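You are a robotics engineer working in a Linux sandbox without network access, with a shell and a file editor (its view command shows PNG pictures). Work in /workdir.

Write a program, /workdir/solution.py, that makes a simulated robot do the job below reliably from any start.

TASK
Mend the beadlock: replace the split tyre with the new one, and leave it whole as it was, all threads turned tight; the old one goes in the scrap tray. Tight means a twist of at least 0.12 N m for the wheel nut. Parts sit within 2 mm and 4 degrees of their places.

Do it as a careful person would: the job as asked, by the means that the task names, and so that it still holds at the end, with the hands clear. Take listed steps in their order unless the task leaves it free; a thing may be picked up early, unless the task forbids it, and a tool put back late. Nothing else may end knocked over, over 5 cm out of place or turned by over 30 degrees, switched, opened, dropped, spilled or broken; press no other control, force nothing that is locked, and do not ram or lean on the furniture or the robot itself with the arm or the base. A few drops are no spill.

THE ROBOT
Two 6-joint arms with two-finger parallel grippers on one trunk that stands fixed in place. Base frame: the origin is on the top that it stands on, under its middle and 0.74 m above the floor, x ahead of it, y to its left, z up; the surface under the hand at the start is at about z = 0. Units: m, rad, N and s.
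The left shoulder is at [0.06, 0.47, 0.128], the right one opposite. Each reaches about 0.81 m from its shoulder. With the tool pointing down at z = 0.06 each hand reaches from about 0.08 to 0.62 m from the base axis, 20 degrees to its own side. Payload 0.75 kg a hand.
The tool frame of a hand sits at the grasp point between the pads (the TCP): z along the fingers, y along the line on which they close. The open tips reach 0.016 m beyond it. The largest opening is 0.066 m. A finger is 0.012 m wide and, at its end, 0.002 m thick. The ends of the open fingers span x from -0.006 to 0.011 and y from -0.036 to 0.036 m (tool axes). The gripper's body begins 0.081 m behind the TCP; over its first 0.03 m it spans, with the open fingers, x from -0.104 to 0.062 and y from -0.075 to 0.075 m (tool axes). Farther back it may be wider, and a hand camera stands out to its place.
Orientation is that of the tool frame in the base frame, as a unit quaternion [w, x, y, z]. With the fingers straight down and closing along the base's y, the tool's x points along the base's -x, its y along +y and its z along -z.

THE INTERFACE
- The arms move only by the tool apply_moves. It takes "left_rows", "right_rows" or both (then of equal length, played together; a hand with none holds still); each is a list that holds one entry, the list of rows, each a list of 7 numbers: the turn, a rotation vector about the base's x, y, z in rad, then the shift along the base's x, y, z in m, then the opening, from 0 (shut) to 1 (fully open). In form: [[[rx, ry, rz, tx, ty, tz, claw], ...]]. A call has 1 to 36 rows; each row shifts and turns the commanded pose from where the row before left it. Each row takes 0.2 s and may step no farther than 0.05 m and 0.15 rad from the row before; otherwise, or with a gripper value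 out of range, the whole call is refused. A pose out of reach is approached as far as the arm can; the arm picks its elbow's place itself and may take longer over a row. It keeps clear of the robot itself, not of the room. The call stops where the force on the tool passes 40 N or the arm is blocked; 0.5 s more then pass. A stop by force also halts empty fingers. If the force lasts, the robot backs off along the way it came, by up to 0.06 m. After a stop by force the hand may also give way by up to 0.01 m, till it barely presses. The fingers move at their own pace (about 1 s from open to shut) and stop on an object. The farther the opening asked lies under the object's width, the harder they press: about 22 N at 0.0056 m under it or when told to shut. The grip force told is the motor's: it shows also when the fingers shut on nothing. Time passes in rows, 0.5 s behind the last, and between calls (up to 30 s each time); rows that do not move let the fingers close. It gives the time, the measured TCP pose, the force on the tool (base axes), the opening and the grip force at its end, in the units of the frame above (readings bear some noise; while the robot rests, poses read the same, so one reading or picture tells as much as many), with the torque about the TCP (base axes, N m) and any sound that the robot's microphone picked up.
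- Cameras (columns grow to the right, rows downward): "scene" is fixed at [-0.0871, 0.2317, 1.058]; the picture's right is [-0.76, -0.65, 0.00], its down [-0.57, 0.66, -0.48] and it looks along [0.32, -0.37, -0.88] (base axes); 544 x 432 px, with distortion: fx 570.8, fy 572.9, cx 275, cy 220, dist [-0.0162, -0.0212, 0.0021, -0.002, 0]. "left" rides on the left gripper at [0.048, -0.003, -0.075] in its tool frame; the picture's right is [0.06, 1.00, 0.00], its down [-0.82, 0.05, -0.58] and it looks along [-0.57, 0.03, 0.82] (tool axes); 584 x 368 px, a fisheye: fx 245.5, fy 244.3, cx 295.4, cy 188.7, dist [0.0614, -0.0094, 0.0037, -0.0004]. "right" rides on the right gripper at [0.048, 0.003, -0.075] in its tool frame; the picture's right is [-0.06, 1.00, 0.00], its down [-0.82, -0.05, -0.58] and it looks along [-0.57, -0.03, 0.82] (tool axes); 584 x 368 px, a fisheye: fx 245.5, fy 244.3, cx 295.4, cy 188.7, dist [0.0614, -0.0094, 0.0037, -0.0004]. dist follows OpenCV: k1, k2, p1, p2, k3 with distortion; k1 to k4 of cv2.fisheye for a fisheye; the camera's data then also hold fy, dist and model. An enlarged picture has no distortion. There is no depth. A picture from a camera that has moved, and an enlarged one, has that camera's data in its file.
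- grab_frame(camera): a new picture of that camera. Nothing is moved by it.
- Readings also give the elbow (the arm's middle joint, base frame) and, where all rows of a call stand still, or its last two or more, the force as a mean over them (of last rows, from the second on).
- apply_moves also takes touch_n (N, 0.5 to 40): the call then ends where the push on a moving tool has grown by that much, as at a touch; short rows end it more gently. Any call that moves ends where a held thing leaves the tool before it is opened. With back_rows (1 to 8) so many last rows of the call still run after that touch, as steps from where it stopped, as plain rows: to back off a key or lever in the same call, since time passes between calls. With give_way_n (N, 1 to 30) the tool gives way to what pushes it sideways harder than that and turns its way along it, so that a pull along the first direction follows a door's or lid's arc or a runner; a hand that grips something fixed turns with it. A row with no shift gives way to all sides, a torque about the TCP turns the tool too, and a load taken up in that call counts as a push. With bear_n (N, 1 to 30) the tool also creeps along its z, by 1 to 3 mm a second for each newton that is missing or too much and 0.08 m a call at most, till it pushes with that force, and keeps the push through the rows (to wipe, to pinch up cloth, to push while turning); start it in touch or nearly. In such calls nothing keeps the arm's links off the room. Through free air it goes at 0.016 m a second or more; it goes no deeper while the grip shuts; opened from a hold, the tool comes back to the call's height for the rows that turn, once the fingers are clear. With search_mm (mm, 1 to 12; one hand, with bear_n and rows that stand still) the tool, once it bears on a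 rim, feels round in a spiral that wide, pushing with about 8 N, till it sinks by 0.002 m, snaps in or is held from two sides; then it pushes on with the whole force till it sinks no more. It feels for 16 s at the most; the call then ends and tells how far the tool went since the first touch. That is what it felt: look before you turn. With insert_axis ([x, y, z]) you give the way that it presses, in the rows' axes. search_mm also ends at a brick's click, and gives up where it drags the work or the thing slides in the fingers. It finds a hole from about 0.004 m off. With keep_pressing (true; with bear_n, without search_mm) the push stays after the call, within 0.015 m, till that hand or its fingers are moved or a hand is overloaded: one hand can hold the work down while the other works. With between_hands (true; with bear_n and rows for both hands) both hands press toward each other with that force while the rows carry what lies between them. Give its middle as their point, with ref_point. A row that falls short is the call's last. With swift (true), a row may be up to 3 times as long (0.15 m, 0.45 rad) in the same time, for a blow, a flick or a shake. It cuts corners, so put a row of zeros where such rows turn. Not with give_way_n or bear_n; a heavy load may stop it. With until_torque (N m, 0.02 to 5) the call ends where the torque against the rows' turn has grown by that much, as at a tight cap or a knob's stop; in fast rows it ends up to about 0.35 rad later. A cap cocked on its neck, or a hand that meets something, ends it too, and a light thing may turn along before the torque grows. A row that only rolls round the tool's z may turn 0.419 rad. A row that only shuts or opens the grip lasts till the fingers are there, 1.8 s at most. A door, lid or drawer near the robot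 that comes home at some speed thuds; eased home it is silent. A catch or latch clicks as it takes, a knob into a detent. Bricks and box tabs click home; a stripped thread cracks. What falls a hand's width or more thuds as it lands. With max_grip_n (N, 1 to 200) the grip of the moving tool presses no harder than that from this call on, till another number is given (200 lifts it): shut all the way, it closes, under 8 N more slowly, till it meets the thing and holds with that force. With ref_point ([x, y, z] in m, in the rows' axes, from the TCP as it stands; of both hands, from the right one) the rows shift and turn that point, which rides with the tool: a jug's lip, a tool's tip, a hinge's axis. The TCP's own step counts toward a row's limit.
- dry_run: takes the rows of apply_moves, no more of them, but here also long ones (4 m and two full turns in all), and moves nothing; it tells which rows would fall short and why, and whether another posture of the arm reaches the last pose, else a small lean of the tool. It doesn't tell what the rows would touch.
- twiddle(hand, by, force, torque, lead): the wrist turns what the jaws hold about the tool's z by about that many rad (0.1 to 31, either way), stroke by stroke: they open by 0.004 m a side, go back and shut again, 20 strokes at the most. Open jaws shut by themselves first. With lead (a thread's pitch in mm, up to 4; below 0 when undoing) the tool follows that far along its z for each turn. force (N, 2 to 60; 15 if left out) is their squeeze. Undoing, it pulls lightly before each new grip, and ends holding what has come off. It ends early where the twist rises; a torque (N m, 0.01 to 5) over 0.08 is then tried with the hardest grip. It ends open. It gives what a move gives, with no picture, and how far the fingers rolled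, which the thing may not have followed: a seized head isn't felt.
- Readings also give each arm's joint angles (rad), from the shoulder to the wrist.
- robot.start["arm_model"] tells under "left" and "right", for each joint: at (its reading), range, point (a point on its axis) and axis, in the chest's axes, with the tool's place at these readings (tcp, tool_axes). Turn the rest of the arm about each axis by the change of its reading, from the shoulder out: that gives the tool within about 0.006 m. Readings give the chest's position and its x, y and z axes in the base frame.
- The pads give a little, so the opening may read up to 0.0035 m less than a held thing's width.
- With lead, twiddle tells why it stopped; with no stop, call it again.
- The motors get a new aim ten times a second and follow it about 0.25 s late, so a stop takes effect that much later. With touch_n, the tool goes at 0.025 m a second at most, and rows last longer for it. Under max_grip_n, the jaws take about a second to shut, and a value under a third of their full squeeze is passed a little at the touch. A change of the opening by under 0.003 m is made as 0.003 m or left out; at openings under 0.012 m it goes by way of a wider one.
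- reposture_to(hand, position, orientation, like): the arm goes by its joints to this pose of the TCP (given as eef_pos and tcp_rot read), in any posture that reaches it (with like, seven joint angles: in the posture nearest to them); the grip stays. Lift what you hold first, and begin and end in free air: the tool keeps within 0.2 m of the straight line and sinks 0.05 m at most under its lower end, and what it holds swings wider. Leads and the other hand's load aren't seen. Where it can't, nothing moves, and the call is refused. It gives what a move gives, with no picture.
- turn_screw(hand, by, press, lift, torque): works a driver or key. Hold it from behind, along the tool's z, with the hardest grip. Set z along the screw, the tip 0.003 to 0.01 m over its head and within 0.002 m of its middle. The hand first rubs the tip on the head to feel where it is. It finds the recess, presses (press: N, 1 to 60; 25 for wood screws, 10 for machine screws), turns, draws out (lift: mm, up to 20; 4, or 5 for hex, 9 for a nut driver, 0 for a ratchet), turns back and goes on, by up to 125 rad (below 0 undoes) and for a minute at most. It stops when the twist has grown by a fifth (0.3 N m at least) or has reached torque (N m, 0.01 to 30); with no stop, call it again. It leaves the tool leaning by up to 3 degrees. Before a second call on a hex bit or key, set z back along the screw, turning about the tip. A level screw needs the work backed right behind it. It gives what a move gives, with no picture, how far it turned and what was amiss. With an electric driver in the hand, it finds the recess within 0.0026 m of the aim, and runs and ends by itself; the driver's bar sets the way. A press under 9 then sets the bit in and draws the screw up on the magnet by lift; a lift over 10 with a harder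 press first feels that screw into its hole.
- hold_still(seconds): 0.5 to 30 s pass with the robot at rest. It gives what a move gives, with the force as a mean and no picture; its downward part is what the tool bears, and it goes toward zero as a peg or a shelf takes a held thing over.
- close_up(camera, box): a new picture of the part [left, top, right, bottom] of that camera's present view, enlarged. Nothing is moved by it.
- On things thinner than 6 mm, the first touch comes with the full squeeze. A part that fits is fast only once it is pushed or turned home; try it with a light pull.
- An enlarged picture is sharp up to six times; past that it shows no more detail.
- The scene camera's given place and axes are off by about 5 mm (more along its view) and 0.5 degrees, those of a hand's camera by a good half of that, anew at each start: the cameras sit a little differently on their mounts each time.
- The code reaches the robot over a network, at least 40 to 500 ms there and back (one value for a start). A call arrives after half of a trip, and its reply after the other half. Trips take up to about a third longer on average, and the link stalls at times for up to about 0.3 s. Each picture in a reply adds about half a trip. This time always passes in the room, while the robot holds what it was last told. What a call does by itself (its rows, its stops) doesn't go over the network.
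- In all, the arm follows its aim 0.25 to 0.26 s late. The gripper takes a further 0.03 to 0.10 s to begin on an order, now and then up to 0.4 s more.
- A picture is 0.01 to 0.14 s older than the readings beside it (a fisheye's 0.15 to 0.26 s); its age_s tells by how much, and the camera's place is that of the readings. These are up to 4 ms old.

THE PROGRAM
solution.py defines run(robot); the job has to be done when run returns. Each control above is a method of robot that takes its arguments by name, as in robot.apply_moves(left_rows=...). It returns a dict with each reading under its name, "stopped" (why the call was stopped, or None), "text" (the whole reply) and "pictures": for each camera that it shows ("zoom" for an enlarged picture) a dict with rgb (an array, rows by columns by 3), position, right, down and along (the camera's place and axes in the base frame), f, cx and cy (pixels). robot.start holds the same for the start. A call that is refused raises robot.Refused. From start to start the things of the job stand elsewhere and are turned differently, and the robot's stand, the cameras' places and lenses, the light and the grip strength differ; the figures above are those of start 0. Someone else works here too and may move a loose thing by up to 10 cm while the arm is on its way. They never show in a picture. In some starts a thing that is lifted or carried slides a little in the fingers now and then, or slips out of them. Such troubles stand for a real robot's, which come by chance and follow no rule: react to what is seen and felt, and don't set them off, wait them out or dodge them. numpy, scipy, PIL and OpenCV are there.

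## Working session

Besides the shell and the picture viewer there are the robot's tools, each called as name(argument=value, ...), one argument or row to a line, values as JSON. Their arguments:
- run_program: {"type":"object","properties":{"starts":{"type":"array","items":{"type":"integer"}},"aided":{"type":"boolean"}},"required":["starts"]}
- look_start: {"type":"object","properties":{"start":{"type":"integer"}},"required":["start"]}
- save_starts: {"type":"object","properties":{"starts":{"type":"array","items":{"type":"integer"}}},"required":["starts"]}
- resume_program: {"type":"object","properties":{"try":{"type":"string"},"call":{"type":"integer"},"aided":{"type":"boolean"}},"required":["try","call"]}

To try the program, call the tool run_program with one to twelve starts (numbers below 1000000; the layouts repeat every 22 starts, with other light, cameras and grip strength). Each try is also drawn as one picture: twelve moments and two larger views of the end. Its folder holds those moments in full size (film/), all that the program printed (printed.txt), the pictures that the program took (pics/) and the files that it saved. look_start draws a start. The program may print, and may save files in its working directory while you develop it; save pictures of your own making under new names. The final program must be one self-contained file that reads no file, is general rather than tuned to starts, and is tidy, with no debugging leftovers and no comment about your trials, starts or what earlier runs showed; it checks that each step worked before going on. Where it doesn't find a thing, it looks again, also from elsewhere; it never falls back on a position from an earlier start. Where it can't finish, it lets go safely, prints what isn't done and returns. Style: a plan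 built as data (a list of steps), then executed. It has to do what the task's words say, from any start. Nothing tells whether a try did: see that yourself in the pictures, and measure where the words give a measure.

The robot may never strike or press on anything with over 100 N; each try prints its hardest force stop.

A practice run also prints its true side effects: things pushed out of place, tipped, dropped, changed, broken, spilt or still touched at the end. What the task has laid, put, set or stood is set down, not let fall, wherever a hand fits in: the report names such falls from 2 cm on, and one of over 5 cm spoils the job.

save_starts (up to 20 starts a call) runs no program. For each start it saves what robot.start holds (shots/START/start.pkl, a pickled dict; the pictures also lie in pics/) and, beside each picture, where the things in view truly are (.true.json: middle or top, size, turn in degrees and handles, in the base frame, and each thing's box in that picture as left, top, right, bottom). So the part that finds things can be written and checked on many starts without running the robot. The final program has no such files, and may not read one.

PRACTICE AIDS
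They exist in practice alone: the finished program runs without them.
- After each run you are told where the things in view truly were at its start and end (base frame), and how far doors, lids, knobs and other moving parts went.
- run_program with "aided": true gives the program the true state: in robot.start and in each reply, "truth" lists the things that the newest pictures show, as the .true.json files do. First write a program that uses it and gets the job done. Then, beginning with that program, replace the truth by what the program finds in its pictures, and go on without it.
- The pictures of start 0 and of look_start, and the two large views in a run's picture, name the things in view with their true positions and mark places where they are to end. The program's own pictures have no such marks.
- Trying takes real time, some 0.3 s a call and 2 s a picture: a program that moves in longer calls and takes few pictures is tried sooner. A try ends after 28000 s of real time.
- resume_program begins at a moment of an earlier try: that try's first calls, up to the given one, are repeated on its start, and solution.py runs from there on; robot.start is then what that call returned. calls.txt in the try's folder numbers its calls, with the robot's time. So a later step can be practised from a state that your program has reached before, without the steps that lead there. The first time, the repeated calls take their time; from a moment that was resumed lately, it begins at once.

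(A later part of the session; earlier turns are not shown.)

```bash
cd /workdir && cat src/30_camera.py src/40_edges.py src/50_things.py
```

```text
# ---------------------------------------------------------------- pictures

class Picture:
    """A picture of the hand camera: its lens, the camera's `pose`, and the hand that it was taken with."""

    def __init__(self, data):
        self.rgb = data["rgb"]
        self.focal = np.array([data["f"], data.get("fy", data["f"])])
        self.centre = np.array([data["cx"], data["cy"]])
        self.fisheye = np.array(data["dist"], float) if data.get("model") == "fisheye" else None
        axes = np.array([data["right"], data["down"], data["along"]]).T
        self.pose = frame(data["position"], Rotation.from_matrix(axes).as_matrix())
        self.smooth = cv2.GaussianBlur(self.rgb.astype(np.float32), (0, 0), 0.8)
        self.cast = np.zeros(3)
        self.joints, self.tool, self.width = None, None, OPEN_WIDTH

    def project(self, points):
        """Pixels of world points; points that the lens can't see land far outside."""
        x, y, z = np.moveaxis(apply(inverse(self.pose), points), -1, 0)
        radius = np.hypot(x, y) + 1e-12
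        angle = np.arctan2(radius, z)
        if self.fisheye is None:
            scale = 1 / np.maximum(z, 1e-6)
        else:
            scale = angle * np.polyval([*self.fisheye[::-1], 1], angle ** 2) / radius
        pixels = np.stack([x * scale, y * scale], -1) * self.focal + self.centre
        return np.where((angle < 1.05)[..., None], pixels, -9e3)

    def shows(self, pixels, margin=1):
        height, width = self.rgb.shape[:2]
        return ((pixels >= margin) & (pixels <= (width - 1 - margin, height - 1 - margin))).all(axis=-1)

    def in_sight(self, points, bodies=(), margin=0.7 * MM):
        """Which points lie in the picture, hidden neither by a finger nor by one of the (thing, pose) bodies."""
        seen = self.shows(self.project(points), 4)
        for thing, pose in bodies:
            seen &= ~thing.hides(pose, points, self.pose[:3, 3], 2 * margin)
        if self.tool is not None:
            local, eye = (apply(inverse(self.tool), p) for p in (points, self.pose[:3, 3]))
            for side in (1, -1):
                seen &= ~behind(finger(side, self.width), local, eye, margin)
        return seen

    def sample(self, pixels):
        """Colours at a grid (rows by columns by 2) of pixels."""
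        return cv2.remap(self.smooth, pixels.astype(np.float32), None, cv2.INTER_LINEAR,
                         borderMode=cv2.BORDER_REPLICATE)

    def tones(self, colours):
        """Redness, blueness and lightness, on log scales on which the wooden top is zero."""
        red, green, blue = np.moveaxis(np.log(colours + 4.0), -1, 0)
        tones = np.stack([red - green, blue - green, np.log(colours.mean(axis=-1) + 4.0)], -1)
        return np.moveaxis(tones - self.cast, -1, 0)


MATERIALS = {
    "blue": lambda r, b, l: ramp(b - r, 0.7, 0.95) * ramp(-r, 0.25, 0.4),
    "wood": lambda r, b, l: ramp(abs(b - r), 0.34, 0.2) * ramp(abs(r), 0.25, 0.15) * ramp(l, -1.2, -0.9),
    "red": lambda r, b, l: ramp(r, 0.2, 0.38) * ramp(b, -0.3, -0.12),
    "orange": lambda r, b, l: ramp(r, 0.15, 0.3) * ramp(b, -0.15, -0.4),
    "yellow": lambda r, b, l: ramp(b, -0.15, -0.35) * ramp(r, 0.2, 0.1),
    "white": lambda r, b, l: ramp(b - r, 0.2, 0.3) * ramp(b - r, 0.85, 0.7) * ramp(l, -0.5, -0.1),
    "grey": lambda r, b, l: ramp(b - r, 0.12, 0.24) * ramp(b - r, 0.85, 0.7) * ramp(l, -1.2, -0.9),
    "black": lambda r, b, l: ramp(l, -0.45, -0.75) * ramp(abs(b - r - 0.4), 0.55, 0.4),
    "any": lambda r, b, l: np.ones_like(r),
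}


def likeness(materials, tones):
    """How much the tones look like one of the materials, or with '-' in front like none of them."""
    value = np.max([MATERIALS[name](*tones) for name in materials.lstrip("-").split()], axis=0)
    return 1 - value if materials.startswith("-") else value


# ---------------------------------------------------------------- fitting shapes to edges

class Edges:
    """Points on edges of a body, with their outward directions and the materials on both sides."""

    def __init__(self, points, outward, inside, outside=None, weight=1.0, along=None):
        self.points, self.outward = np.broadcast_arrays(np.array(points, float), outward)
        self.along = np.cross(UP, self.outward) if along is None else np.broadcast_to(along, self.points.shape)
        self.inside, self.outside, self.weight = inside, outside or "-" + inside, weight


def around(count):
    angles = (np.arange(count) + 0.5) * 2 * np.pi / count
    return np.stack([np.cos(angles), np.sin(angles), np.zeros(count)], axis=1)


def outline(eye, corners, spokes, sense=1):
    """Of a profile's (radius, height) corners, the one that the eye sees farthest out (or in) along each spoke."""
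    radius, height = np.array(corners, float).T * MM
    slope = (radius[None] - (spokes @ eye)[:, None]) / np.maximum(eye[2] - height, 1e-3)[None]
    best = (sense * slope).argmax(axis=1)
    return spokes * radius[best, None] + UP * height[best, None]


def rim(eye, corners, inside, outside=None, weight=1.0, sense=1, centre=(0, 0, 0)):
    """The outline of a turned shape or, with sense -1, of a bore."""
    spokes = around(int(14 + 2.4 * corners[0][0]))
    return Edges(outline(eye - centre, corners, spokes, sense) + centre, spokes * sense, inside, outside, weight)


def border(eye, halves, heights, inside, outside):
    """The four sides of a box's outline, without its rounded corners."""
    sides = []
    for axis in (0, 1):
        line = np.outer(np.arange(8 - halves[1 - axis], halves[1 - axis] - 7, 3.0), np.eye(3)[1 - axis]) * MM
        for outward in (np.eye(3)[axis], -np.eye(3)[axis]):
            corner = outline(eye, [(halves[axis] + grow, z) for grow, z in heights], outward[None])
            sides.append(Edges(line + corner, outward, inside, outside))
    return sides


def find_edges(picture, edges, keep, pose, reach):
    """Search across the kept edge points, `reach` pixels either way: the points matched, their pixels and normals."""
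    points = apply(pose, edges.points[keep])
    pixels = picture.project(points)
    along, outward = (picture.project(points + 1e-4 * way[keep] @ pose[:3, :3].T) - pixels
                      for way in (edges.along, edges.outward))
    normals = along[:, ::-1] * (1, -1) / (norm(along)[:, None] + 1e-12)
    normals *= np.sign((outward * normals).sum(axis=1))[:, None]

    gap = 3
    steps = np.arange(-reach - gap, reach + gap + 1.0)
    grid = pixels[:, None] + steps[None, :, None] * normals[:, None]
    colours = picture.sample(grid)
    tones, valid = picture.tones(colours), picture.shows(grid)
    inner, outer = slice(0, -2 * gap), slice(2 * gap, None)
    sides = (likeness(edges.inside, tones) * valid)[:, inner] * (likeness(edges.outside, tones) * valid)[:, outer]
    change = colours[:, outer] - colours[:, inner]
    slope = ((colours[:, gap + 1:1 - gap] - colours[:, gap - 1:-1 - gap]) * change).sum(axis=-1) / (norm(change) + 1e-6)
    peak = np.zeros_like(slope, bool)
    peak[:, 1:-1] = (slope[:, 1:-1] >= slope[:, :-2]) & (slope[:, 1:-1] > slope[:, 2:])
    quality = sides * peak * ramp(slope, 3, 12)
    best = (quality * slope.clip(0) ** 0.5 * np.exp(-0.7 * (steps[gap:-gap] / reach) ** 2)).argmax(axis=1)
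    rows = np.flatnonzero(quality[np.arange(len(best)), best] > 0.3)
    best = best[rows]
    before, top, after = (slope[rows, best + k] for k in (-1, 0, 1))
    place = steps[best + gap] + 0.5 * (before - after) / (before - 2 * top + after - 1e-9)
    return edges.points[keep][rows], pixels[rows] + place[:, None] * normals[rows], normals[rows]


class Fit:
    """A fitted pose, how many edge points agree with it, and their share of those in sight."""

    def __init__(self, pose, count=0, share=0.0):
        self.pose, self.count, self.share = pose, count, share

    def __bool__(self):
        return self.count >= 20 and self.share >= 0.45


def fit_shape(picture, thing, guess, doubt, reach, bodies=(), start=None):
    """Fit a thing's pose to its edges, searching `reach` metres round them at first.

    `doubt` is the guess's spread in shift (mm) and turn (degrees), in the guess's own axes.
    """
    pose = guess if start is None else start
    axes = np.kron(np.eye(2), guess[:3, :3])
    prior = axes @ np.diag(1 / (np.array(doubt) * np.repeat([MM, DEG], 3)) ** 2) @ axes.T
    widest = max(6.0, reach * picture.focal[0] / norm(pose[:3, 3] - picture.pose[:3, 3]))
    for span in np.geomspace(widest, 3, int(np.log(widest / 3) / 0.45) + 2).round().astype(int):
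        eye, found, looked = apply(inverse(pose), picture.pose[:3, 3]), [], 0
        for edges in thing.edges(eye):
            points = apply(pose, edges.points)
            keep = picture.in_sight(points, bodies) & ~thing.hides(pose, points, picture.pose[:3, 3], -0.5 * MM)
            if keep.any() and (edges.weight == 1 or span < 12):
                matches = find_edges(picture, edges, keep, pose, span)
                found.append((*matches, np.full(len(matches[0]), edges.weight)))
                looked += keep.sum() * edges.weight
        if sum(len(group[0]) for group in found) < 10:
            return Fit(pose)
        points, pixels, normals, weights = map(np.concatenate, zip(*found))

        def misses(at):
            return ((picture.project(apply(at, points)) - pixels) * normals).sum(axis=1)

        for width in np.geomspace(span, max(0.8, span / 8), 5):
            miss = misses(pose)
            slopes = np.stack([misses(moved(pose, step)) - miss for step in np.eye(6) * 1e-5], axis=1) / 1e-5
            weighted = slopes.T * weights / (1 + (miss / width) ** 2) ** 2 / max(1.0, 0.3 * span) ** 2
            pose = moved(pose, -np.linalg.solve(weighted @ slopes + prior, weighted @ miss + prior @ offset(guess, pose)))
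    agree = np.abs(misses(pose)) < 1.5
    return Fit(pose, int(agree.sum()), float(weights[agree].sum() / looked))


# ---------------------------------------------------------------- the things (sizes in mm)

class Thing:
    """A thing's bulk as tubes (inner and outer radius, foot, top), and its look from above."""

    def __init__(self, name, tubes, colour=None, size=None, level=None):
        self.name, self.tubes, self.colour = name, np.array(tubes, float).reshape(-1, 4) * MM, colour
        self.radius, self.height = self.tubes[:, [1, 3]].max(axis=0, initial=0)
        self.size = np.array(size) * MM if size else np.full(2, 2 * self.radius)
        self.level = level * MM if level else self.height / 2

    def hides(self, pose, points, eye, margin):
        """Which points the thing hides from the eye."""
        points, eye = apply(inverse(pose), points), apply(inverse(pose), eye)
        ray = eye - points
        rise = np.where(np.abs(ray[:, 2]) > 1e-9, ray[:, 2], 1e-9)
        nearest = -(points[:, :2] * ray[:, :2]).sum(axis=1) / ((ray[:, :2] ** 2).sum(axis=1) + 1e-12)
        covered = np.zeros(len(points), bool)
        for inner, outer, foot, top in self.tubes:
            ends = np.clip((np.array([[foot + 0.3 * MM], [top - 0.3 * MM]]) - points[:, 2]) / rise, 0, 1)
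            enter, leave = ends.min(axis=0), ends.max(axis=0)
            radii = [norm(points[:, :2] + ray[:, :2] * t[:, None]) for t in (enter, leave, nearest.clip(enter, leave))]
            covered |= (leave > enter) & (radii[2] < outer + margin) & (np.maximum(*radii[:2]) > inner - margin)
        return covered

    def cloud(self):
        """Points on the thing's outside."""
        return np.concatenate([around(24) * outer + UP * z for _, outer, foot, top in self.tubes
                               for z in np.linspace(foot, top, int((top - foot) / 0.012) + 2)])


class Part(Thing):
    """A part of the wheel.

    On the stand its foot lies at `seat`; it starts onto the drum or stud at `entry`, if lined up
    within `play`. The fingers take it with their tips `tips` over its foot and with its axis `inset`
    toward the camera, where the pads are; they then read `width`. Its `waist` is where it is widest.
    """

    def __init__(self, name, tubes, colour, rims, seat, entry, play, tips, inset, width):
        super().__init__(name, tubes, colour)
        self.rims, self.reversible = rims, len(tubes) == 1
        self.level = self.tubes[self.tubes[:, 1].argmax(), 2:].mean()
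        self.waist = frame(UP * self.level)
        self.seat, self.entry, self.play = np.array([seat, entry, play]) * MM
        self.tips, self.inset, self.width = np.array([tips, inset, width]) * MM
        self.opening = opening_for(self.width)

    def edges(self, eye):
        return [rim(eye, *spec) for spec in self.rims]

    def lowest(self, waist):
        return apply(waist, self.cloud() - UP * self.level)[:, 2].min()

    def off_upright(self, pose):
        return lean(pose) if self.reversible else tilt(pose)

    def grasping(self, spot, yaw):
        """The hand's pose for taking the part that stands on the spot."""
        return hand_down(spot + TIPS + UP * self.tips, yaw) @ frame((-self.inset, 0, 0))


NUT = Part("wheel nut", [(4.3, 9, 0, 4), (4.3, 14, 4, 14.5)], "red",
           [([(14.05, 4), (14.05, 14.1)], "red"), ([(4.36, 14.5)], "red", "any", 0.5, -1)],
           seat=87, entry=98.7, play=0.7, tips=2, inset=1, width=26.7)
FACE = Part("wheel face", [(18.6, 24.4, 0, 4), (4.5, 10, 0, 14)], "white",
            [([(24.3, 0), (24.45, 4)], "white"), ([(9.95, 14)], "white grey", "any", 0.3),
             ([(4.45, 14)], "white grey", "any", 0.3, -1)],
            seat=73, entry=98.7, play=0.7, tips=6, inset=3, width=18.6)
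RING = Part("bead ring", [(21.9, 26, 0.7, 8)], "orange",
            [([(26.05, 0.7), (26.05, 7.3)], "orange"), ([(21.85, 1.2), (21.85, 6.8)], "orange", None, 1, -1)],
            seat=65, entry=70.5, play=0.8, tips=1.8, inset=3.5, width=50.5)
NEW_TYRE = Part("new tyre", [(22.3, 28.5, 0, 26)], "black yellow",
                [([(24.8, 26)], "yellow"), ([(23.55, 26)], "yellow", None, 1, -1)],
                seat=39, entry=70.5, play=0.8, tips=12, inset=2.5, width=56.1)
OLD_TYRE = Part("split tyre", [(22.3, 28.3, 0, 26)], "grey",
                [([(28.3, 2.2), (28.3, 23.8)], "grey", "-grey"), ([(22.3, 25.2)], "grey", "any", 0.5, -1)],
                seat=39, entry=70.5, play=0.8, tips=12, inset=2.5, width=56.1)


class Stand(Thing):
    """The tyre stand, known by its blue plate; `whole` adds the edges of the wheel as it is found."""

    def __init__(self, whole=False):
        wheel = [(0, 28.3, 41, 63), (0, 26, 65, 73), (0, 24.4, 73, 77), (0, 14, 91, 101.5)]
        super().__init__("tyre stand", [(0, 12, 8, 36), (0, 25, 36, 39), (0, 21, 39, 70.5), (0, 4, 70.5, 98.7)]
                         + wheel * whole, "blue", (76, 110), 4)
        self.whole = whole

    def edges(self, eye):
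        groups = border(eye, (37.9, 55), [(0, 0), (0, 7.3)], "blue", "wood")
        groups += [rim(eye, [(3.9, 8)], "-blue", "blue", 0.4, centre=np.array([x, y, 0]) * MM)
                   for x in (-28.25, 28.25) for y in (-45.35, 45.35)]
        if self.whole:
            groups += [rim(eye, [(r, z + part.seat / MM) for r, z in part.rims[0][0]], part.colour)
                       for part in (RING, FACE, NUT)]
        return groups

    def cloud(self):
        corners = [(x, y, 0.008) for x in (-0.038, 0, 0.038) for y in np.linspace(-0.055, 0.055, 7)]
        return np.r_[super().cloud(), corners]


class Tray(Thing):
    FLOOR = 4 * MM
    HULL = half_spaces([(1, 0, -0.107, 46.9), (-1, 0, -0.107, 46.9), (0, 1, -0.107, 56.9), (0, -1, -0.107, 56.9),
                        (0, 0, 1, 29), (0, 0, -1, 1)])

    def __init__(self):
        super().__init__("scrap tray", [], "red", (100, 120), 18)
        self.radius, self.height = 78 * MM, 30 * MM

    def edges(self, eye):
        return border(eye, (50, 60), [(-3, 1), (0, 29)], "red", "wood")

    def hides(self, pose, points, eye, margin):
        return behind(self.HULL, apply(inverse(pose), points), apply(inverse(pose), eye), margin)

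    def cloud(self):
        along = np.linspace(-1, 1, 13)
        return np.array([(*(self.size / 2 * p), self.height) for t in along for s in (-1, 1) for p in ((t, s), (s, t))])


class Fingers(Thing):
    """The outline of the open fingers' ends, in the tool's frame."""
    LINES = [((8.96, 3.25, 14.55), (13.34, 15.03, -9.45), (1, 0, 0)),
             ((7.5, -0.1, 16), (0, -0.1, 16), (0, -1, 0)),
             ((-1.42, 0.08, 14.55), (-10.34, 2.62, -9.45), (-1, 0, 0))]

    def __init__(self, width):
        super().__init__("fingers", [])
        self.width = width

    def edges(self, eye):
        lines = [np.array(line) * MM * (1, side, 1) + np.outer((1, 1, 0), (0, side * self.width / 2, 0))
                 for line in self.LINES for side in (1, -1)]
        return [Edges(np.linspace(start, end, 16), outward / MM, "black", along=(end - start) / norm(end - start))
                for start, end, outward in lines]


STAND, WHOLE_WHEEL, TRAY = Stand(), Stand(whole=True), Tray()
POST = Thing("post", [(0, 58, 0, 20), (0, 45, 20, 400)])
ARM_FOOT = Thing("arm's foot", [(0, 100, 0, 30), (0, 62, 30, 190)])
LOOKALIKES = {NUT: [TRAY], FACE: [STAND, OLD_TYRE], RING: [], NEW_TYRE: [OLD_TYRE], OLD_TYRE: [STAND, FACE]}


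def spoke_angle(picture, pose, bodies):
    """Which way the face's six spokes point, to a sixth of a turn."""
    ways = around(180)
    points = apply(pose, ways * 16.5 * MM + UP * 4 * MM)
    seen = picture.in_sight(points, bodies) & ~FACE.hides(pose, points, picture.pose[:3, 3], 0)
    red, blue, light = picture.tones(picture.sample(picture.project(points[seen])[None])[0])
    whiteness = light + np.minimum(blue - red, 0.5)
    wave = np.exp(6j * (np.arctan2(ways[seen, 1], ways[seen, 0]) + turn_of(pose)))
    return np.angle((whiteness - whiteness.mean()) @ wave) / 6
```

```bash
cd /workdir && cat src/55_table.py src/58_fallen.py src/60_eye.py
```

```text
# ---------------------------------------------------------------- the table

class Table:
    """A map of the top, made of wide pictures laid flat on it: where it is bare, and what stands round it."""
    CELL = 2 * MM
    CELLS = np.stack(np.meshgrid(np.arange(-0.02, 0.54, CELL), np.arange(-0.74, 0.14, CELL), 0.0), axis=-1)[:, :, 0]
    LEAFLET_WIDTH, LEAFLET_HEIGHT, LEAFLET_SLOPE = 0.43, 0.265, 0.366

    def __init__(self):
        self.bare = np.zeros(self.CELLS.shape[:2], bool)
        self.leaflet_foot, self.leaflet_known = np.full(len(self.CELLS), np.inf), False
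        self.wall = NEAREST_WALL

    @classmethod
    def cell_at(cls, spot):
        index = np.round((spot - cls.CELLS[0, 0])[..., 1::-1] / cls.CELL).clip(0, np.subtract(cls.CELLS.shape[:2], 1))
        return tuple(np.moveaxis(index.astype(int), -1, 0))

    def in_front(self, spots):
        """Which spots lie on this side of the leaflet and the wall."""
        foot = minimum_filter1d(self.leaflet_foot, 15)[self.cell_at(spots)[0]]
        return (spots[..., 0] < foot - 2 * MM) & (spots[..., 1] > self.wall + 2 * MM)

    def flatten(self, picture, level, bodies):
        """The tones of the cells at that height, and which of them are in sight."""
        cells = self.CELLS + UP * level
        seen = picture.in_sight(cells.reshape(-1, 3), bodies, 2 * MM).reshape(cells.shape[:2])
        return picture.tones(picture.sample(picture.project(cells))), seen

    @staticmethod
    def patches(mask, operation, size):
        mask = cv2.morphologyEx(mask.astype(np.uint8), operation, np.ones((size, size), np.uint8))
        return cv2.findContours(mask, cv2.RETR_EXTERNAL, cv2.CHAIN_APPROX_SIMPLE)[0]

    def update(self, picture, bodies):
        tones, seen = self.flatten(picture, 0, bodies)
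        wood = cv2.medianBlur((likeness("wood", tones) > 0.5).astype(np.uint8), 3)
        self.bare = np.where(seen, wood > 0, self.bare)
        self.wall = self.CELLS[self.bare.sum(axis=1) > 25, 0, 1].min(initial=self.wall)
        if not self.leaflet_known:
            self.trace_leaflet(tones, seen & (self.CELLS[..., 1] > self.wall + 10 * MM))

    def trace_leaflet(self, tones, seen):
        paper = np.zeros(seen.shape, np.uint8)
        for patch in self.patches((likeness("white", tones) > 0.5) & seen, cv2.MORPH_OPEN, 3):
            if max(cv2.minAreaRect(patch)[1]) * self.CELL > 0.13:
                cv2.fillConvexPoly(paper, cv2.convexHull(patch), 1)
        self.leaflet_foot = np.minimum(self.leaflet_foot, np.where(paper, self.CELLS[..., 0], np.inf).min(axis=1))

    def complete_leaflet(self):
        """Straighten the traced foot, and draw it out as far as the leaflet may reach unseen."""
        foot, ys, self.leaflet_known = self.leaflet_foot, self.CELLS[:, 0, 1], True
        if np.isfinite(foot).any():
            lines = [slope * ys + np.min(foot - slope * ys) for slope in np.arange(-0.4, 0.4, 0.005)]
            line = max(lines, key=lambda line: np.sum(foot < line + 6 * MM))
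            first, last = ys[foot < line + 6 * MM][[0, -1]]
            hidden = ~self.bare[self.cell_at(np.c_[line + 14 * MM, ys, 0 * ys])]
            possible = hidden & (ys > last - self.LEAFLET_WIDTH) & (ys < first + self.LEAFLET_WIDTH)
            self.leaflet_foot = np.where(possible | ((ys >= first) & (ys <= last)), line, np.inf)

    def surround(self):
        """Points on the leaflet's slanting face and on the wall."""
        rows, heights = np.flatnonzero(np.isfinite(self.leaflet_foot))[::4], np.linspace(0, self.LEAFLET_HEIGHT, 23)
        leaflet = [(self.leaflet_foot[row] + self.LEAFLET_SLOPE * z, self.CELLS[row, 0, 1], z) for row in rows for z in heights]
        return np.array(leaflet + [(x, self.wall, z) for x in self.CELLS[0, ::12, 0] for z in heights[::2]])

    def candidates(self, picture, thing, bodies=(), leeway=0.5):
        """The patches of the thing's colour and size in front of the leaflet, as (doubt, pose), the likeliest first."""
        tones, seen = self.flatten(picture, thing.level, bodies)
        seen &= self.in_front(self.CELLS)
        found = []
        for patch in self.patches((likeness(thing.colour, tones) > 0.5) & seen, cv2.MORPH_CLOSE, 3):
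            middle, sides, angle = cv2.minAreaRect(patch)
            misfit = norm(np.log((np.sort(sides) + 1) * self.CELL / thing.size))
            turn = wrap(angle * DEG + (sides[0] > sides[1]) * np.pi / 2, np.pi)
            spot = self.CELLS[0, 0] + np.r_[middle, 0] * self.CELL
            if misfit < leeway:
                found.append((misfit + norm(spot[:2] - picture.pose[:2, 3]), frame(spot, (0, 0, turn))))
        return sorted(found, key=itemgetter(0))

    def room(self):
        """For each cell, how far the top is known to be bare all round it."""
        return cv2.distanceTransform(np.pad(self.bare, 1).astype(np.uint8), cv2.DIST_L2, 5)[1:-1, 1:-1] * self.CELL


# ---------------------------------------------------------------- a part that lies anyhow

class NutBore(Thing):
    def edges(self, eye):
        return [rim(eye, [(4.36, 14.5)], "red", "any", sense=-1)]


def rests_upright(picture, thing, pose):
    """Whether a thing's outline is down on the table; that of the nut's bore ends above it if the nut is upside down."""
    if thing is NUT:
        doubt = 0.1, 0.1, 3, 0.1, 0.1, 0.1
        bore = fit_shape(picture, NutBore("nut's bore", []), shifted(pose, UP * 2 * MM), doubt, 1.5 * MM)
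        if bore.share > 0.7 and bore.pose[2, 3] > pose[2, 3] + 1.2 * MM:
            return False
    return pose[2, 3] < 7 * MM


class Silhouette:
    """How much a picture shows of a part's colour, along those rays about a spot that tell of the part."""

    def __init__(self, picture, part, spot, span, bodies, table):
        self.eye = picture.pose[:3, 3]
        sight = unit(spot - self.eye)
        sideways = unit(np.cross(picture.pose[:3, 1], sight))
        screen = spot + np.mgrid[-1:1:56j, -1:1:56j].reshape(2, -1).T @ [sideways, np.cross(sight, sideways)] * span
        rays = screen - self.eye
        ground = self.eye - rays * self.eye[2] / np.minimum(rays[:, 2:], -1e-6)
        colour = likeness(part.colour, picture.tones(picture.sample(picture.project(screen)[None])[0]))
        lookalikes = [(thing, pose) for thing, pose in bodies if thing in LOOKALIKES[part]]
        telling = np.where(colour > 0.3, picture.in_sight(ground, lookalikes, MM) & table.in_front(ground),
                           picture.in_sight(screen, bodies))
        self.points, self.colour = (screen + 0.6 * rays)[telling], colour[telling]


def meeting_point(silhouettes, near):
    """The point nearest to the lines of sight through the silhouettes' middles."""
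    normal, total = 0.01 * np.eye(3), 0.01 * near
    for silhouette in silhouettes:
        if silhouette.colour.sum() > 15:
            sight = unit(silhouette.colour @ (silhouette.points - silhouette.eye))
            across = np.eye(3) - np.outer(sight, sight)
            normal, total = normal + across, total + across @ silhouette.eye
    return np.linalg.solve(normal, total)


def overlap(part, silhouettes, waist):
    """Common area over joint area of the silhouettes and the part, given the pose of its waist."""
    pose, common, joint = waist @ inverse(part.waist), 0.0, 1.0
    for silhouette in silhouettes:
        covered = part.hides(pose, silhouette.points, silhouette.eye, 0)
        common += silhouette.colour[covered].sum()
        joint += covered.sum() + silhouette.colour[~covered].sum()
    return common / joint


def climb(score, seeds, shift, turn):
    """Improve poses by ever smaller random steps; the best as (score, pose)."""
    random = np.random.default_rng(0)
    ranked = [(score(seed), seed) for seed in seeds]
    for scale in np.geomspace(1, 0.1, 6):
        for index, best in enumerate(ranked):
            for step in random.normal(size=(int(16 / scale ** 0.6), 6)) * np.repeat([shift, turn], 3) * scale:
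                pose = moved(best[1], step * (random.random(6) < 0.6))
                best = max(best, (score(pose), pose), key=itemgetter(0))
            ranked[index] = best
        ranked = sorted(ranked, key=itemgetter(0), reverse=True)[:len(ranked) // 2 + 1]
    return ranked[0]


def any_way_up(spot):
    """Poses on a spot whose axes spread all round."""
    tilts = [(0, 0, 0), (np.pi, 0, 0), *around(6) * 0.8, *around(10) * np.pi / 2, *around(6) * (np.pi - 0.8)]
    return [frame(spot, turn) for turn in tilts]


# ---------------------------------------------------------------- the hand camera

class Eye:
    """The right hand's camera. It calibrates its mount and the arm's joints on the tyre stand."""

    def __init__(self, robot, arm):
        self.robot, self.arm = robot, arm
        self.wide = Picture(robot.start["pictures"]["right"])
        self.mount = self.told_mount = inverse(arm.pose) @ self.wide.pose
        self.zero, self.cast = np.zeros(6), np.zeros(3)
        self.sightings, self.fingertips = [], []

    def adopt(self, data):
        arm, picture = self.arm, Picture(data)
        arm.zero = self.zero
        arm.q = picture.joints = arm.chain.solve(picture.pose @ inverse(self.told_mount), arm.q)
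        picture.tool, picture.width = arm.pose, arm.width
        picture.pose, picture.cast = arm.pose @ self.mount, self.cast
        return picture

    def frame(self):
        return self.adopt(self.robot.grab_frame(camera="right")["pictures"]["right"])

    def zoom(self, points, margin=8):
        """An enlarged picture that holds these world points."""
        self.wide.pose = self.arm.pose @ self.mount
        size = np.array(self.wide.rgb.shape[1::-1])
        pixels = np.clip(self.wide.project(points), 0, size)
        low, high = pixels.min(axis=0), pixels.max(axis=0)
        half = np.clip((high - low).max() / 2 + margin, 45, 140)
        middle = np.clip((low + high) / 2, half, size - half)
        box = [int(v) for v in np.r_[middle - half, middle + half]]
        return self.adopt(self.robot.close_up(camera="right", box=box)["pictures"]["zoom"])

    def learn_wood(self):
        """Take the commonest colour under the camera as the wooden top's."""
        picture = self.frame()
        cells = Table.CELLS[::3, ::3]
        tones = picture.tones(picture.sample(picture.project(cells)))
        near = picture.in_sight(cells.reshape(-1, 3)).reshape(cells.shape[:2]) & (norm(cells - picture.tool[:3, 3]) < 0.37)
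        self.cast = self.cast + np.median(tones[:, near], axis=1)

    def sight_fingers(self):
        """Note where the camera sees the middle between the open fingertips."""
        tool, fingers = self.arm.pose, Fingers(self.arm.width)
        picture = self.zoom(apply(tool, np.concatenate([edges.points for edges in fingers.edges(None)])), 15)
        picture.tool = None
        fit = fit_shape(picture, fingers, tool, (3, 3, 3, 0.3, 0.3, 0.3), 8 * MM)
        if fit.share > 0.7:
            self.fingertips.append(apply(inverse(picture.pose) @ fit.pose, TIPS))

    def sight_stand(self, picture, seen):
        """Add a sighting of the stand and refit joints and mount; returns the stand's pose."""
        self.sightings.append((picture.joints, inverse(picture.pose) @ seen))
        spread = np.r_[np.array([1.2, 1, 1, 3, 3, 4]) * DEG, [2.5 * MM] * 3, [0.25 * DEG] * 3, 1, 1, 1]
        hub = frame((0, 0, 70 * MM))

        def unpack(x):
            return x[:6], self.told_mount @ frame(x[6:9], x[9:12]), frame((x[12], x[13], 0), (0, 0, x[14]))

        def misses(x):
            zero, mount, stand = unpack(x)
            errors = [offset(stand @ hub, self.arm.chain.pose(q + zero) @ mount @ relative @ hub)
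                      for q, relative in self.sightings]
            tips = [(apply(mount, point) - TIPS) / (0.4 * MM) for point in self.fingertips]
            return np.r_[np.ravel(errors / np.repeat([0.7 * MM, 0.12 * DEG], 3)), np.ravel(tips), x / spread]

        start = np.r_[self.zero, np.zeros(6), seen[:2, 3], turn_of(seen)]
        self.zero, self.mount, stand = unpack(least_squares(misses, start, x_scale=np.minimum(spread, 0.02)).x)
        self.arm.zero = self.zero
        return stand

    def take_fix(self, picture, stand, bodies):
        """Correct the hand's pose, till the next picture, by where this one shows the stand's plate."""
        fit = fit_shape(picture, STAND, stand, (1, 1, 1, 0.08, 0.08, 0.3), 4 * MM, bodies)
        if fit:
            picture.tool = stand @ inverse(fit.pose) @ picture.tool
            picture.pose = picture.tool @ self.mount
            self.arm.zero = self.arm.chain.solve(picture.tool, self.arm.q + self.zero) - self.arm.q
```

```bash
cd /workdir && sed -n 1,300p src/70_job.py
```

```text
# ---------------------------------------------------------------- the job

HOVER, TRAVEL, OVER_LEAFLET, VANTAGE = 0.075, 0.145, 0.21, 0.30
VANTAGE_POINTS = [(0.14, -0.2, 0), (0.22, -0.05, 0), (0.28, -0.28, 0), (0.32, -0.38, 2.9),
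                  (0.28, -0.15, 2.9), (0.28, -0.1, -1.4), (0.33, -0.42, -0.7)]
CALIBRATION_VIEWS = [((0, 0, 0.2), 0), ((0, 0, 0.16), -1.4), ((-0.05, 0.06, 0.16), 0), ((-0.05, -0.06, 0.16), 0),
                     ((0, 0, 0.16), 1.4), ((0, 0, 0.15), 3.0), ((0, 0, 0.14), 0)]
WORK_RADIUS = 0.33  # what lies farther from the stand belongs to other jobs
PRESS = 2.5 * MM
PITCH, WRIST_END = 1.25 * MM, 2.6
TIGHT, WANTED_TWIST = 0.12, 0.18
FACE_DRAG = 3.5 * DEG  # the nut takes the face round this far as it tightens

# How far a thing may be from where it is expected: mm along and degrees about x, y and z; and mm to search.
LYING = (6, 6, 3, 1, 1, 5), 12 * MM
IN_HAND = (3, 1, 3, 1, 4, 1), 7 * MM
UPRIGHT = (1.5, 1.5, 4, 0.5, 0.5, 1), 6 * MM


class Setback(Exception):
    """A step has gone wrong in a way that another go may mend."""


def require(condition, trouble):
    if not condition:
        raise Setback(trouble)


class Job:
    """The steps of the work, and what is known of the things: their `places`, and the `held` part's `grasp`."""

    def __init__(self, robot):
        self.arm = Arm(robot)
        self.eye = Eye(robot, self.arm)
        self.table = Table()
        self.shoulder = self.arm.chain.points[0] * (1, 1, 0)
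        self.places = {POST: frame(), ARM_FOOT: frame(self.shoulder)}
        self.picture = self.held = self.grasp = None
        self.spokes_found = self.spokes_held = None

    # ------------------------------------------------------------ where things are

    def pose_of(self, thing):
        return self.arm.pose @ self.grasp if thing is self.held else self.places[thing]

    def spot_of(self, thing):
        return self.pose_of(thing)[:3, 3]

    def on_axis(self, height):
        return self.spot_of(STAND) + UP * height

    def off_axis(self, spot):
        return norm((spot - self.spot_of(STAND))[:2])

    def mounted(self, thing):
        return self.off_axis(self.spot_of(thing)) < 3 * MM

    def seated(self, part):
        return norm(self.spot_of(part) - self.on_axis(part.seat)) < 2.2 * MM and lean(self.pose_of(part)) < 3 * DEG

    def bodies(self, besides=None):
        """The things that may hide another, with their poses. The tray hides only what has its colour."""
        left_out = besides, POST, ARM_FOOT, None if besides is NUT else TRAY
        return [(thing, self.pose_of(thing)) for thing in self.places if thing not in left_out]

    # ------------------------------------------------------------ moving

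    def go(self, *targets, **options):
        stopped = self.arm.move(*targets, **options)
        require(not stopped, stopped)

    def rise(self, height, speed=0.06):
        here = self.arm.pose
        if here[2, 3] < height - 2 * MM:
            self.go(shifted(here, UP * (height - here[2, 3])), speed=speed)

    def route(self, target):
        """The poses on the way: up, across and down, over the stand and clear of the leaflet."""
        here = self.arm.pose
        step = offset(here, target)
        if norm(step[:2]) < 8 * MM and norm(step[3:]) < 0.2:
            return [target]
        surround = self.table.surround()
        for level in np.maximum((TRAVEL, OVER_LEAFLET, VANTAGE), max(here[2, 3], target[2, 3])):
            corners = [shifted(pose, UP * (level - pose[2, 3])) for pose in (here, target)]
            poses = [self.arm.chain.pose(q + self.arm.zero) for q in self.arm.line(corners, 0.25)]
            if all(clearance(pose, OPEN_WIDTH, surround) > 10 * MM for pose in poses if pose[2, 3] > level - MM):
                break
        return corners + [target]

    def travel(self, target):
        self.go(*self.route(target))

    def can_travel(self, target):
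        return self.arm.reaches(*self.route(target))

    def bearing(self, spot):
        """The arm's direction to a spot; the last joint then stands at this less the hand's yaw."""
        return np.arctan2(*(spot - self.shoulder)[1::-1])

    def obstacles(self, part):
        """Points on all that the hand has to keep off while it handles the part."""
        clouds = [apply(pose, thing.cloud()) for thing, pose in self.places.items() if thing is not part]
        return np.concatenate(clouds + [self.table.surround()])

    def heading(self, spot, part):
        """The yaw, nearest to straight ahead, at which the hand has room and reach to take the part there, or None."""
        cloud = self.obstacles(part)
        cloud = cloud[norm(cloud[:, :2] - spot[:2]) > 32 * MM]
        rooms = {yaw: clearance(part.grasping(spot, yaw), part.opening, cloud)
                 for yaw in (self.bearing(spot), *np.arange(-11, 13) * 15 * DEG) if abs(wrap(self.bearing(spot) - yaw)) < 2.8}
        ranked = sorted(rooms, key=lambda yaw: 2 * MM * abs(yaw) - min(rooms[yaw], 14 * MM))
        return next((yaw for yaw in ranked if rooms[yaw] > 2 * MM and self.can_travel(part.grasping(spot, yaw))), None)

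    def best_hand_pose(self, part, width, options):
        """Of (cost, hand pose) options for holding the part at that width, the best that there is reach and room for."""
        cloud, ranked = self.obstacles(part), []
        for cost, pose in options:
            for lift in (0, 2.5 * MM, 5 * MM):
                tool = shifted(pose, UP * lift)
                if apply(tool, HAND_CORNERS)[:, 2].min() > MM:
                    room = clearance(tool, opening_for(width), cloud, width)
                    if room > MM:
                        ranked.append((cost + 30 * lift + 40 * max(10 * MM - room, 0), tool))
        for _, tool in sorted(ranked, key=itemgetter(0)):
            if self.can_travel(tool):
                return tool
        raise Setback(f"the hand has no room at the {part.name}")

    def hover_level(self, spot):
        return TRAVEL if self.off_axis(spot) < 75 * MM else HOVER

    def bringing(self, spot, yaw):
        """The hand's pose that stands the held part on the spot."""
        tool = frame(spot, (0, 0, yaw)) @ inverse(self.grasp)
        if lean(tool) < 2 * DEG:
            tool = hand_down((0, 0, 0), yaw)
        return shifted(tool, spot - apply(tool, self.grasp[:3, 3]))

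    # ------------------------------------------------------------ looking

    def see(self, thing, doubt, reach):
        """Fit a thing about its known pose in an enlarged picture; keeps the pose if it fits, and tells so."""
        over_stand = self.off_axis(self.spot_of(thing)) < 30 * MM
        shown = [thing, STAND] if over_stand else [thing]
        self.picture = self.eye.zoom(np.concatenate([apply(self.pose_of(t), t.cloud()) for t in shown]), 8 + 1500 * reach)
        if over_stand:
            self.eye.take_fix(self.picture, self.places[STAND], self.bodies(STAND))
        fit = fit_shape(self.picture, thing, self.pose_of(thing), doubt, reach, self.bodies(thing))
        if fit:
            self.places[thing] = fit.pose
            if thing is self.held:
                self.grasp = inverse(self.arm.pose) @ fit.pose
        return bool(fit)

    def map_table(self):
        """A wide picture, put into the table's map; and the bodies that hide the table in it."""
        picture = self.eye.frame()
        bodies = [(WHOLE_WHEEL if thing is STAND else thing, pose) for thing, pose in self.bodies()
                  if thing in (STAND, self.held)]
        self.table.update(picture, bodies)
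        self.arm.wall = self.table.wall
        return picture, bodies

    def search(self, thing, near=None):
        """Go from one vantage point to the next, and yield every likely pose of the thing; then the less likely."""
        points, doubtful = VANTAGE_POINTS, []
        if near is not None:
            points = sorted(points, key=lambda point: norm(near[:2, 3] - point[:2]) + abs(point[2]))
        for x, y, yaw in points:
            self.travel(hand_down((x, y, VANTAGE), yaw))
            picture, bodies = self.map_table()
            bodies += self.bodies(thing)
            if isinstance(thing, Part):
                doubtful += self.table.candidates(picture, thing, bodies, leeway=1.9)
            yield from (pose for _, pose in self.table.candidates(picture, thing, bodies))
        if isinstance(thing, Part):
            yield from (pose for _, pose in sorted(doubtful, key=itemgetter(0)))
            yield frame(self.on_axis(thing.seat))

    def hover_over(self, thing, guess):
        """Measure the thing from above; the hand's yaw if it stands there upright with room for the hand, else None."""
        spot = guess[:3, 3]
        yaw = 0.0 if thing is TRAY else self.heading(spot, thing)
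        if yaw is not None:
            self.places[thing] = frame(spot, (0, 0, turn_of(guess)))
            if not self.held:
                self.arm.grip(thing.opening)
            self.travel(hand_down((*spot[:2], TRAVEL if thing is TRAY else self.hover_level(spot)), yaw))
            if self.see(thing, *(UPRIGHT if self.mounted(thing) else LYING)):
                if self.mounted(thing) or rests_upright(self.picture, thing, self.places[thing]):
                    return yaw
        self.places.pop(thing, None)
        return None

    def locate(self, thing):
        """Find the thing, at its last place or wherever it has got to, and stand it up if it has fallen over.

        Ends over it, and returns the hand's yaw.
        """
        last, tried = self.places.get(thing), []
        for guess in chain([] if last is None else [last], self.search(thing, last)):
            if self.off_axis(guess[:3, 3]) > WORK_RADIUS or any(norm(guess[:3, 3] - spot) < 15 * MM for spot in tried):
                continue
            tried.append(guess[:3, 3])
            for _ in range(8):
                yaw = self.hover_over(thing, guess)
                if yaw is not None:
                    return yaw
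                seen = None if thing is TRAY else self.study(thing, guess[:3, 3] + UP * thing.level)
                if seen is None:
                    break
                foot = apply(seen, UP * thing.level) - UP * thing.level
                threaded = thing is NUT and self.off_axis(foot) < 3 * MM
                guess = frame(foot) if threaded or norm(foot - guess[:3, 3]) > 6 * MM else self.stand_up(thing, seen)
        raise Setback(f"the {thing.name} isn't to be seen")

    def look_round(self, spot):
        """Enlarged pictures of what lies about a spot, from every side that has room for the hand."""
        pictures, cloud = [], self.obstacles(None)
        self.rise(TRAVEL)
        self.arm.grip(OPEN_WIDTH)
        for wrist in np.linspace(-2.6, 2.6, 6):
            for level in (TRAVEL, OVER_LEAFLET):
                pose = hand_down((*spot[:2], level), self.bearing(spot) - wrist) @ frame((0.5 * (level - spot[2]), 0, 0))
                if clearance(pose, OPEN_WIDTH, cloud) > 15 * MM and self.can_travel(pose):
                    self.travel(pose)
                    pictures.append(self.eye.zoom(spot + around(8) * 60 * MM))
                    break
        return pictures

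    def silhouettes(self, part, spot, pictures, span=None):
        return [Silhouette(picture, part, spot, span or 1.5 * part.radius, self.bodies(part), self.table)
                for picture in pictures]

    def study(self, part, spot):
        """The pose of the part if it lies, any way up, about that spot; else None."""
        pictures = self.look_round(spot)
        for span in (60 * MM, 40 * MM, None):
            spot = meeting_point(self.silhouettes(part, spot, pictures, span), spot)
        score = partial(overlap, part, self.silhouettes(part, spot, pictures))
        share, waist = climb(score, any_way_up(spot), 4 * MM, 0.3)
        if share < 0.5:
            return None
        either_way = [waist @ frame(turn=(turn, 0, 0)) for turn in (0, np.pi)]
        return max(either_way, key=lambda way: score(way) - 20 * min(abs(part.lowest(way)), 5 * MM)) @ inverse(part.waist)

    def check_hold(self):
        """See how the held part lies in the fingers."""
        require(self.arm.width > self.held.width - 5 * MM, f"the {self.held.name} has slipped out")
        require(self.see(self.held, *IN_HAND), f"the {self.held.name} isn't in the fingers as it was taken")

    # ------------------------------------------------------------ handling

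    def shut_on(self, part, width):
        require(abs(self.arm.grip(0) - width) < 2.5 * MM, f"the fingers missed the {part.name}")

    def take_up(self, part, pose=None):
        """Count the part between the shut fingers as held, upright unless its pose is given, and lift it."""
        tool, spot = self.arm.pose, (self.places[part] if pose is None else pose)[:3, 3]
        self.places[part] = frame(spot, (0, 0, yaw_of(tool))) if pose is None else pose
        self.held, self.grasp = part, inverse(tool) @ self.places[part]
        self.grasp[1, 3] = 0
        self.rise(self.hover_level(spot), speed=0.04)

    def stand_up(self, part, pose):
        """Take a fallen part across its waist or hub, and put it down more upright; returns where."""
        waist, options = pose @ part.waist, []
        by_hub = part is FACE and tilt(pose) < 40 * DEG
        level, width = (part.height, part.width) if by_hub else (part.level, 2 * part.radius - MM)
        for yaw, pitch in product(np.arange(24) * 15 * DEG, np.arange(-180, 180, 3) * DEG):
            tool = pose @ hand_down(UP * level, yaw, pitch) @ frame(-PADS)
            if tilt(tool) > 135 * DEG:
                left = max(part.off_upright(frame(turn=(0, pitch, 0))) - 40 * DEG, 0)
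                view = np.arccos(-(tool @ self.eye.mount)[2, 2])
                options.append((left + 0.2 * lean(tool) + 0.2 * view + abs(tool[2, 1]), tool))
        grasp = inverse(self.best_hand_pose(part, width, options)) @ waist
        self.arm.grip(opening_for(width))
        self.travel(shifted(waist @ inverse(grasp), UP * (part.radius + 15 * MM)))
        for height in (part.radius + 15 * MM, 12 * MM, 0, 0):
            target = shifted(waist @ inverse(grasp), UP * height)
            self.go(target, speed=0.04)
            self.arm.settle(target, MM, 3)
            picture = self.eye.zoom(waist[:3, 3] + around(8) * 1.5 * part.radius)
            score = partial(overlap, part, self.silhouettes(part, waist[:3, 3], [picture]))
            share, waist = climb(lambda at: score(at) - 15 * norm(offset(waist, at)[:3]), [waist], 3 * MM, 0)
            require(share > 0.35, f"the {part.name} isn't between the fingers")
        self.shut_on(part, width)
        self.take_up(part, waist @ inverse(part.waist))
        self.put_away()
        return self.places[part]

    def gripping(self, part, yaw):
        """The hand's pose for taking the part."""
        return part.grasping(self.on_axis(part.seat) if self.seated(part) else self.spot_of(part), yaw)

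    def grasp_upright(self, part, yaw):
        """Come down round the part that stands under the hand, and shut the fingers on it."""
```

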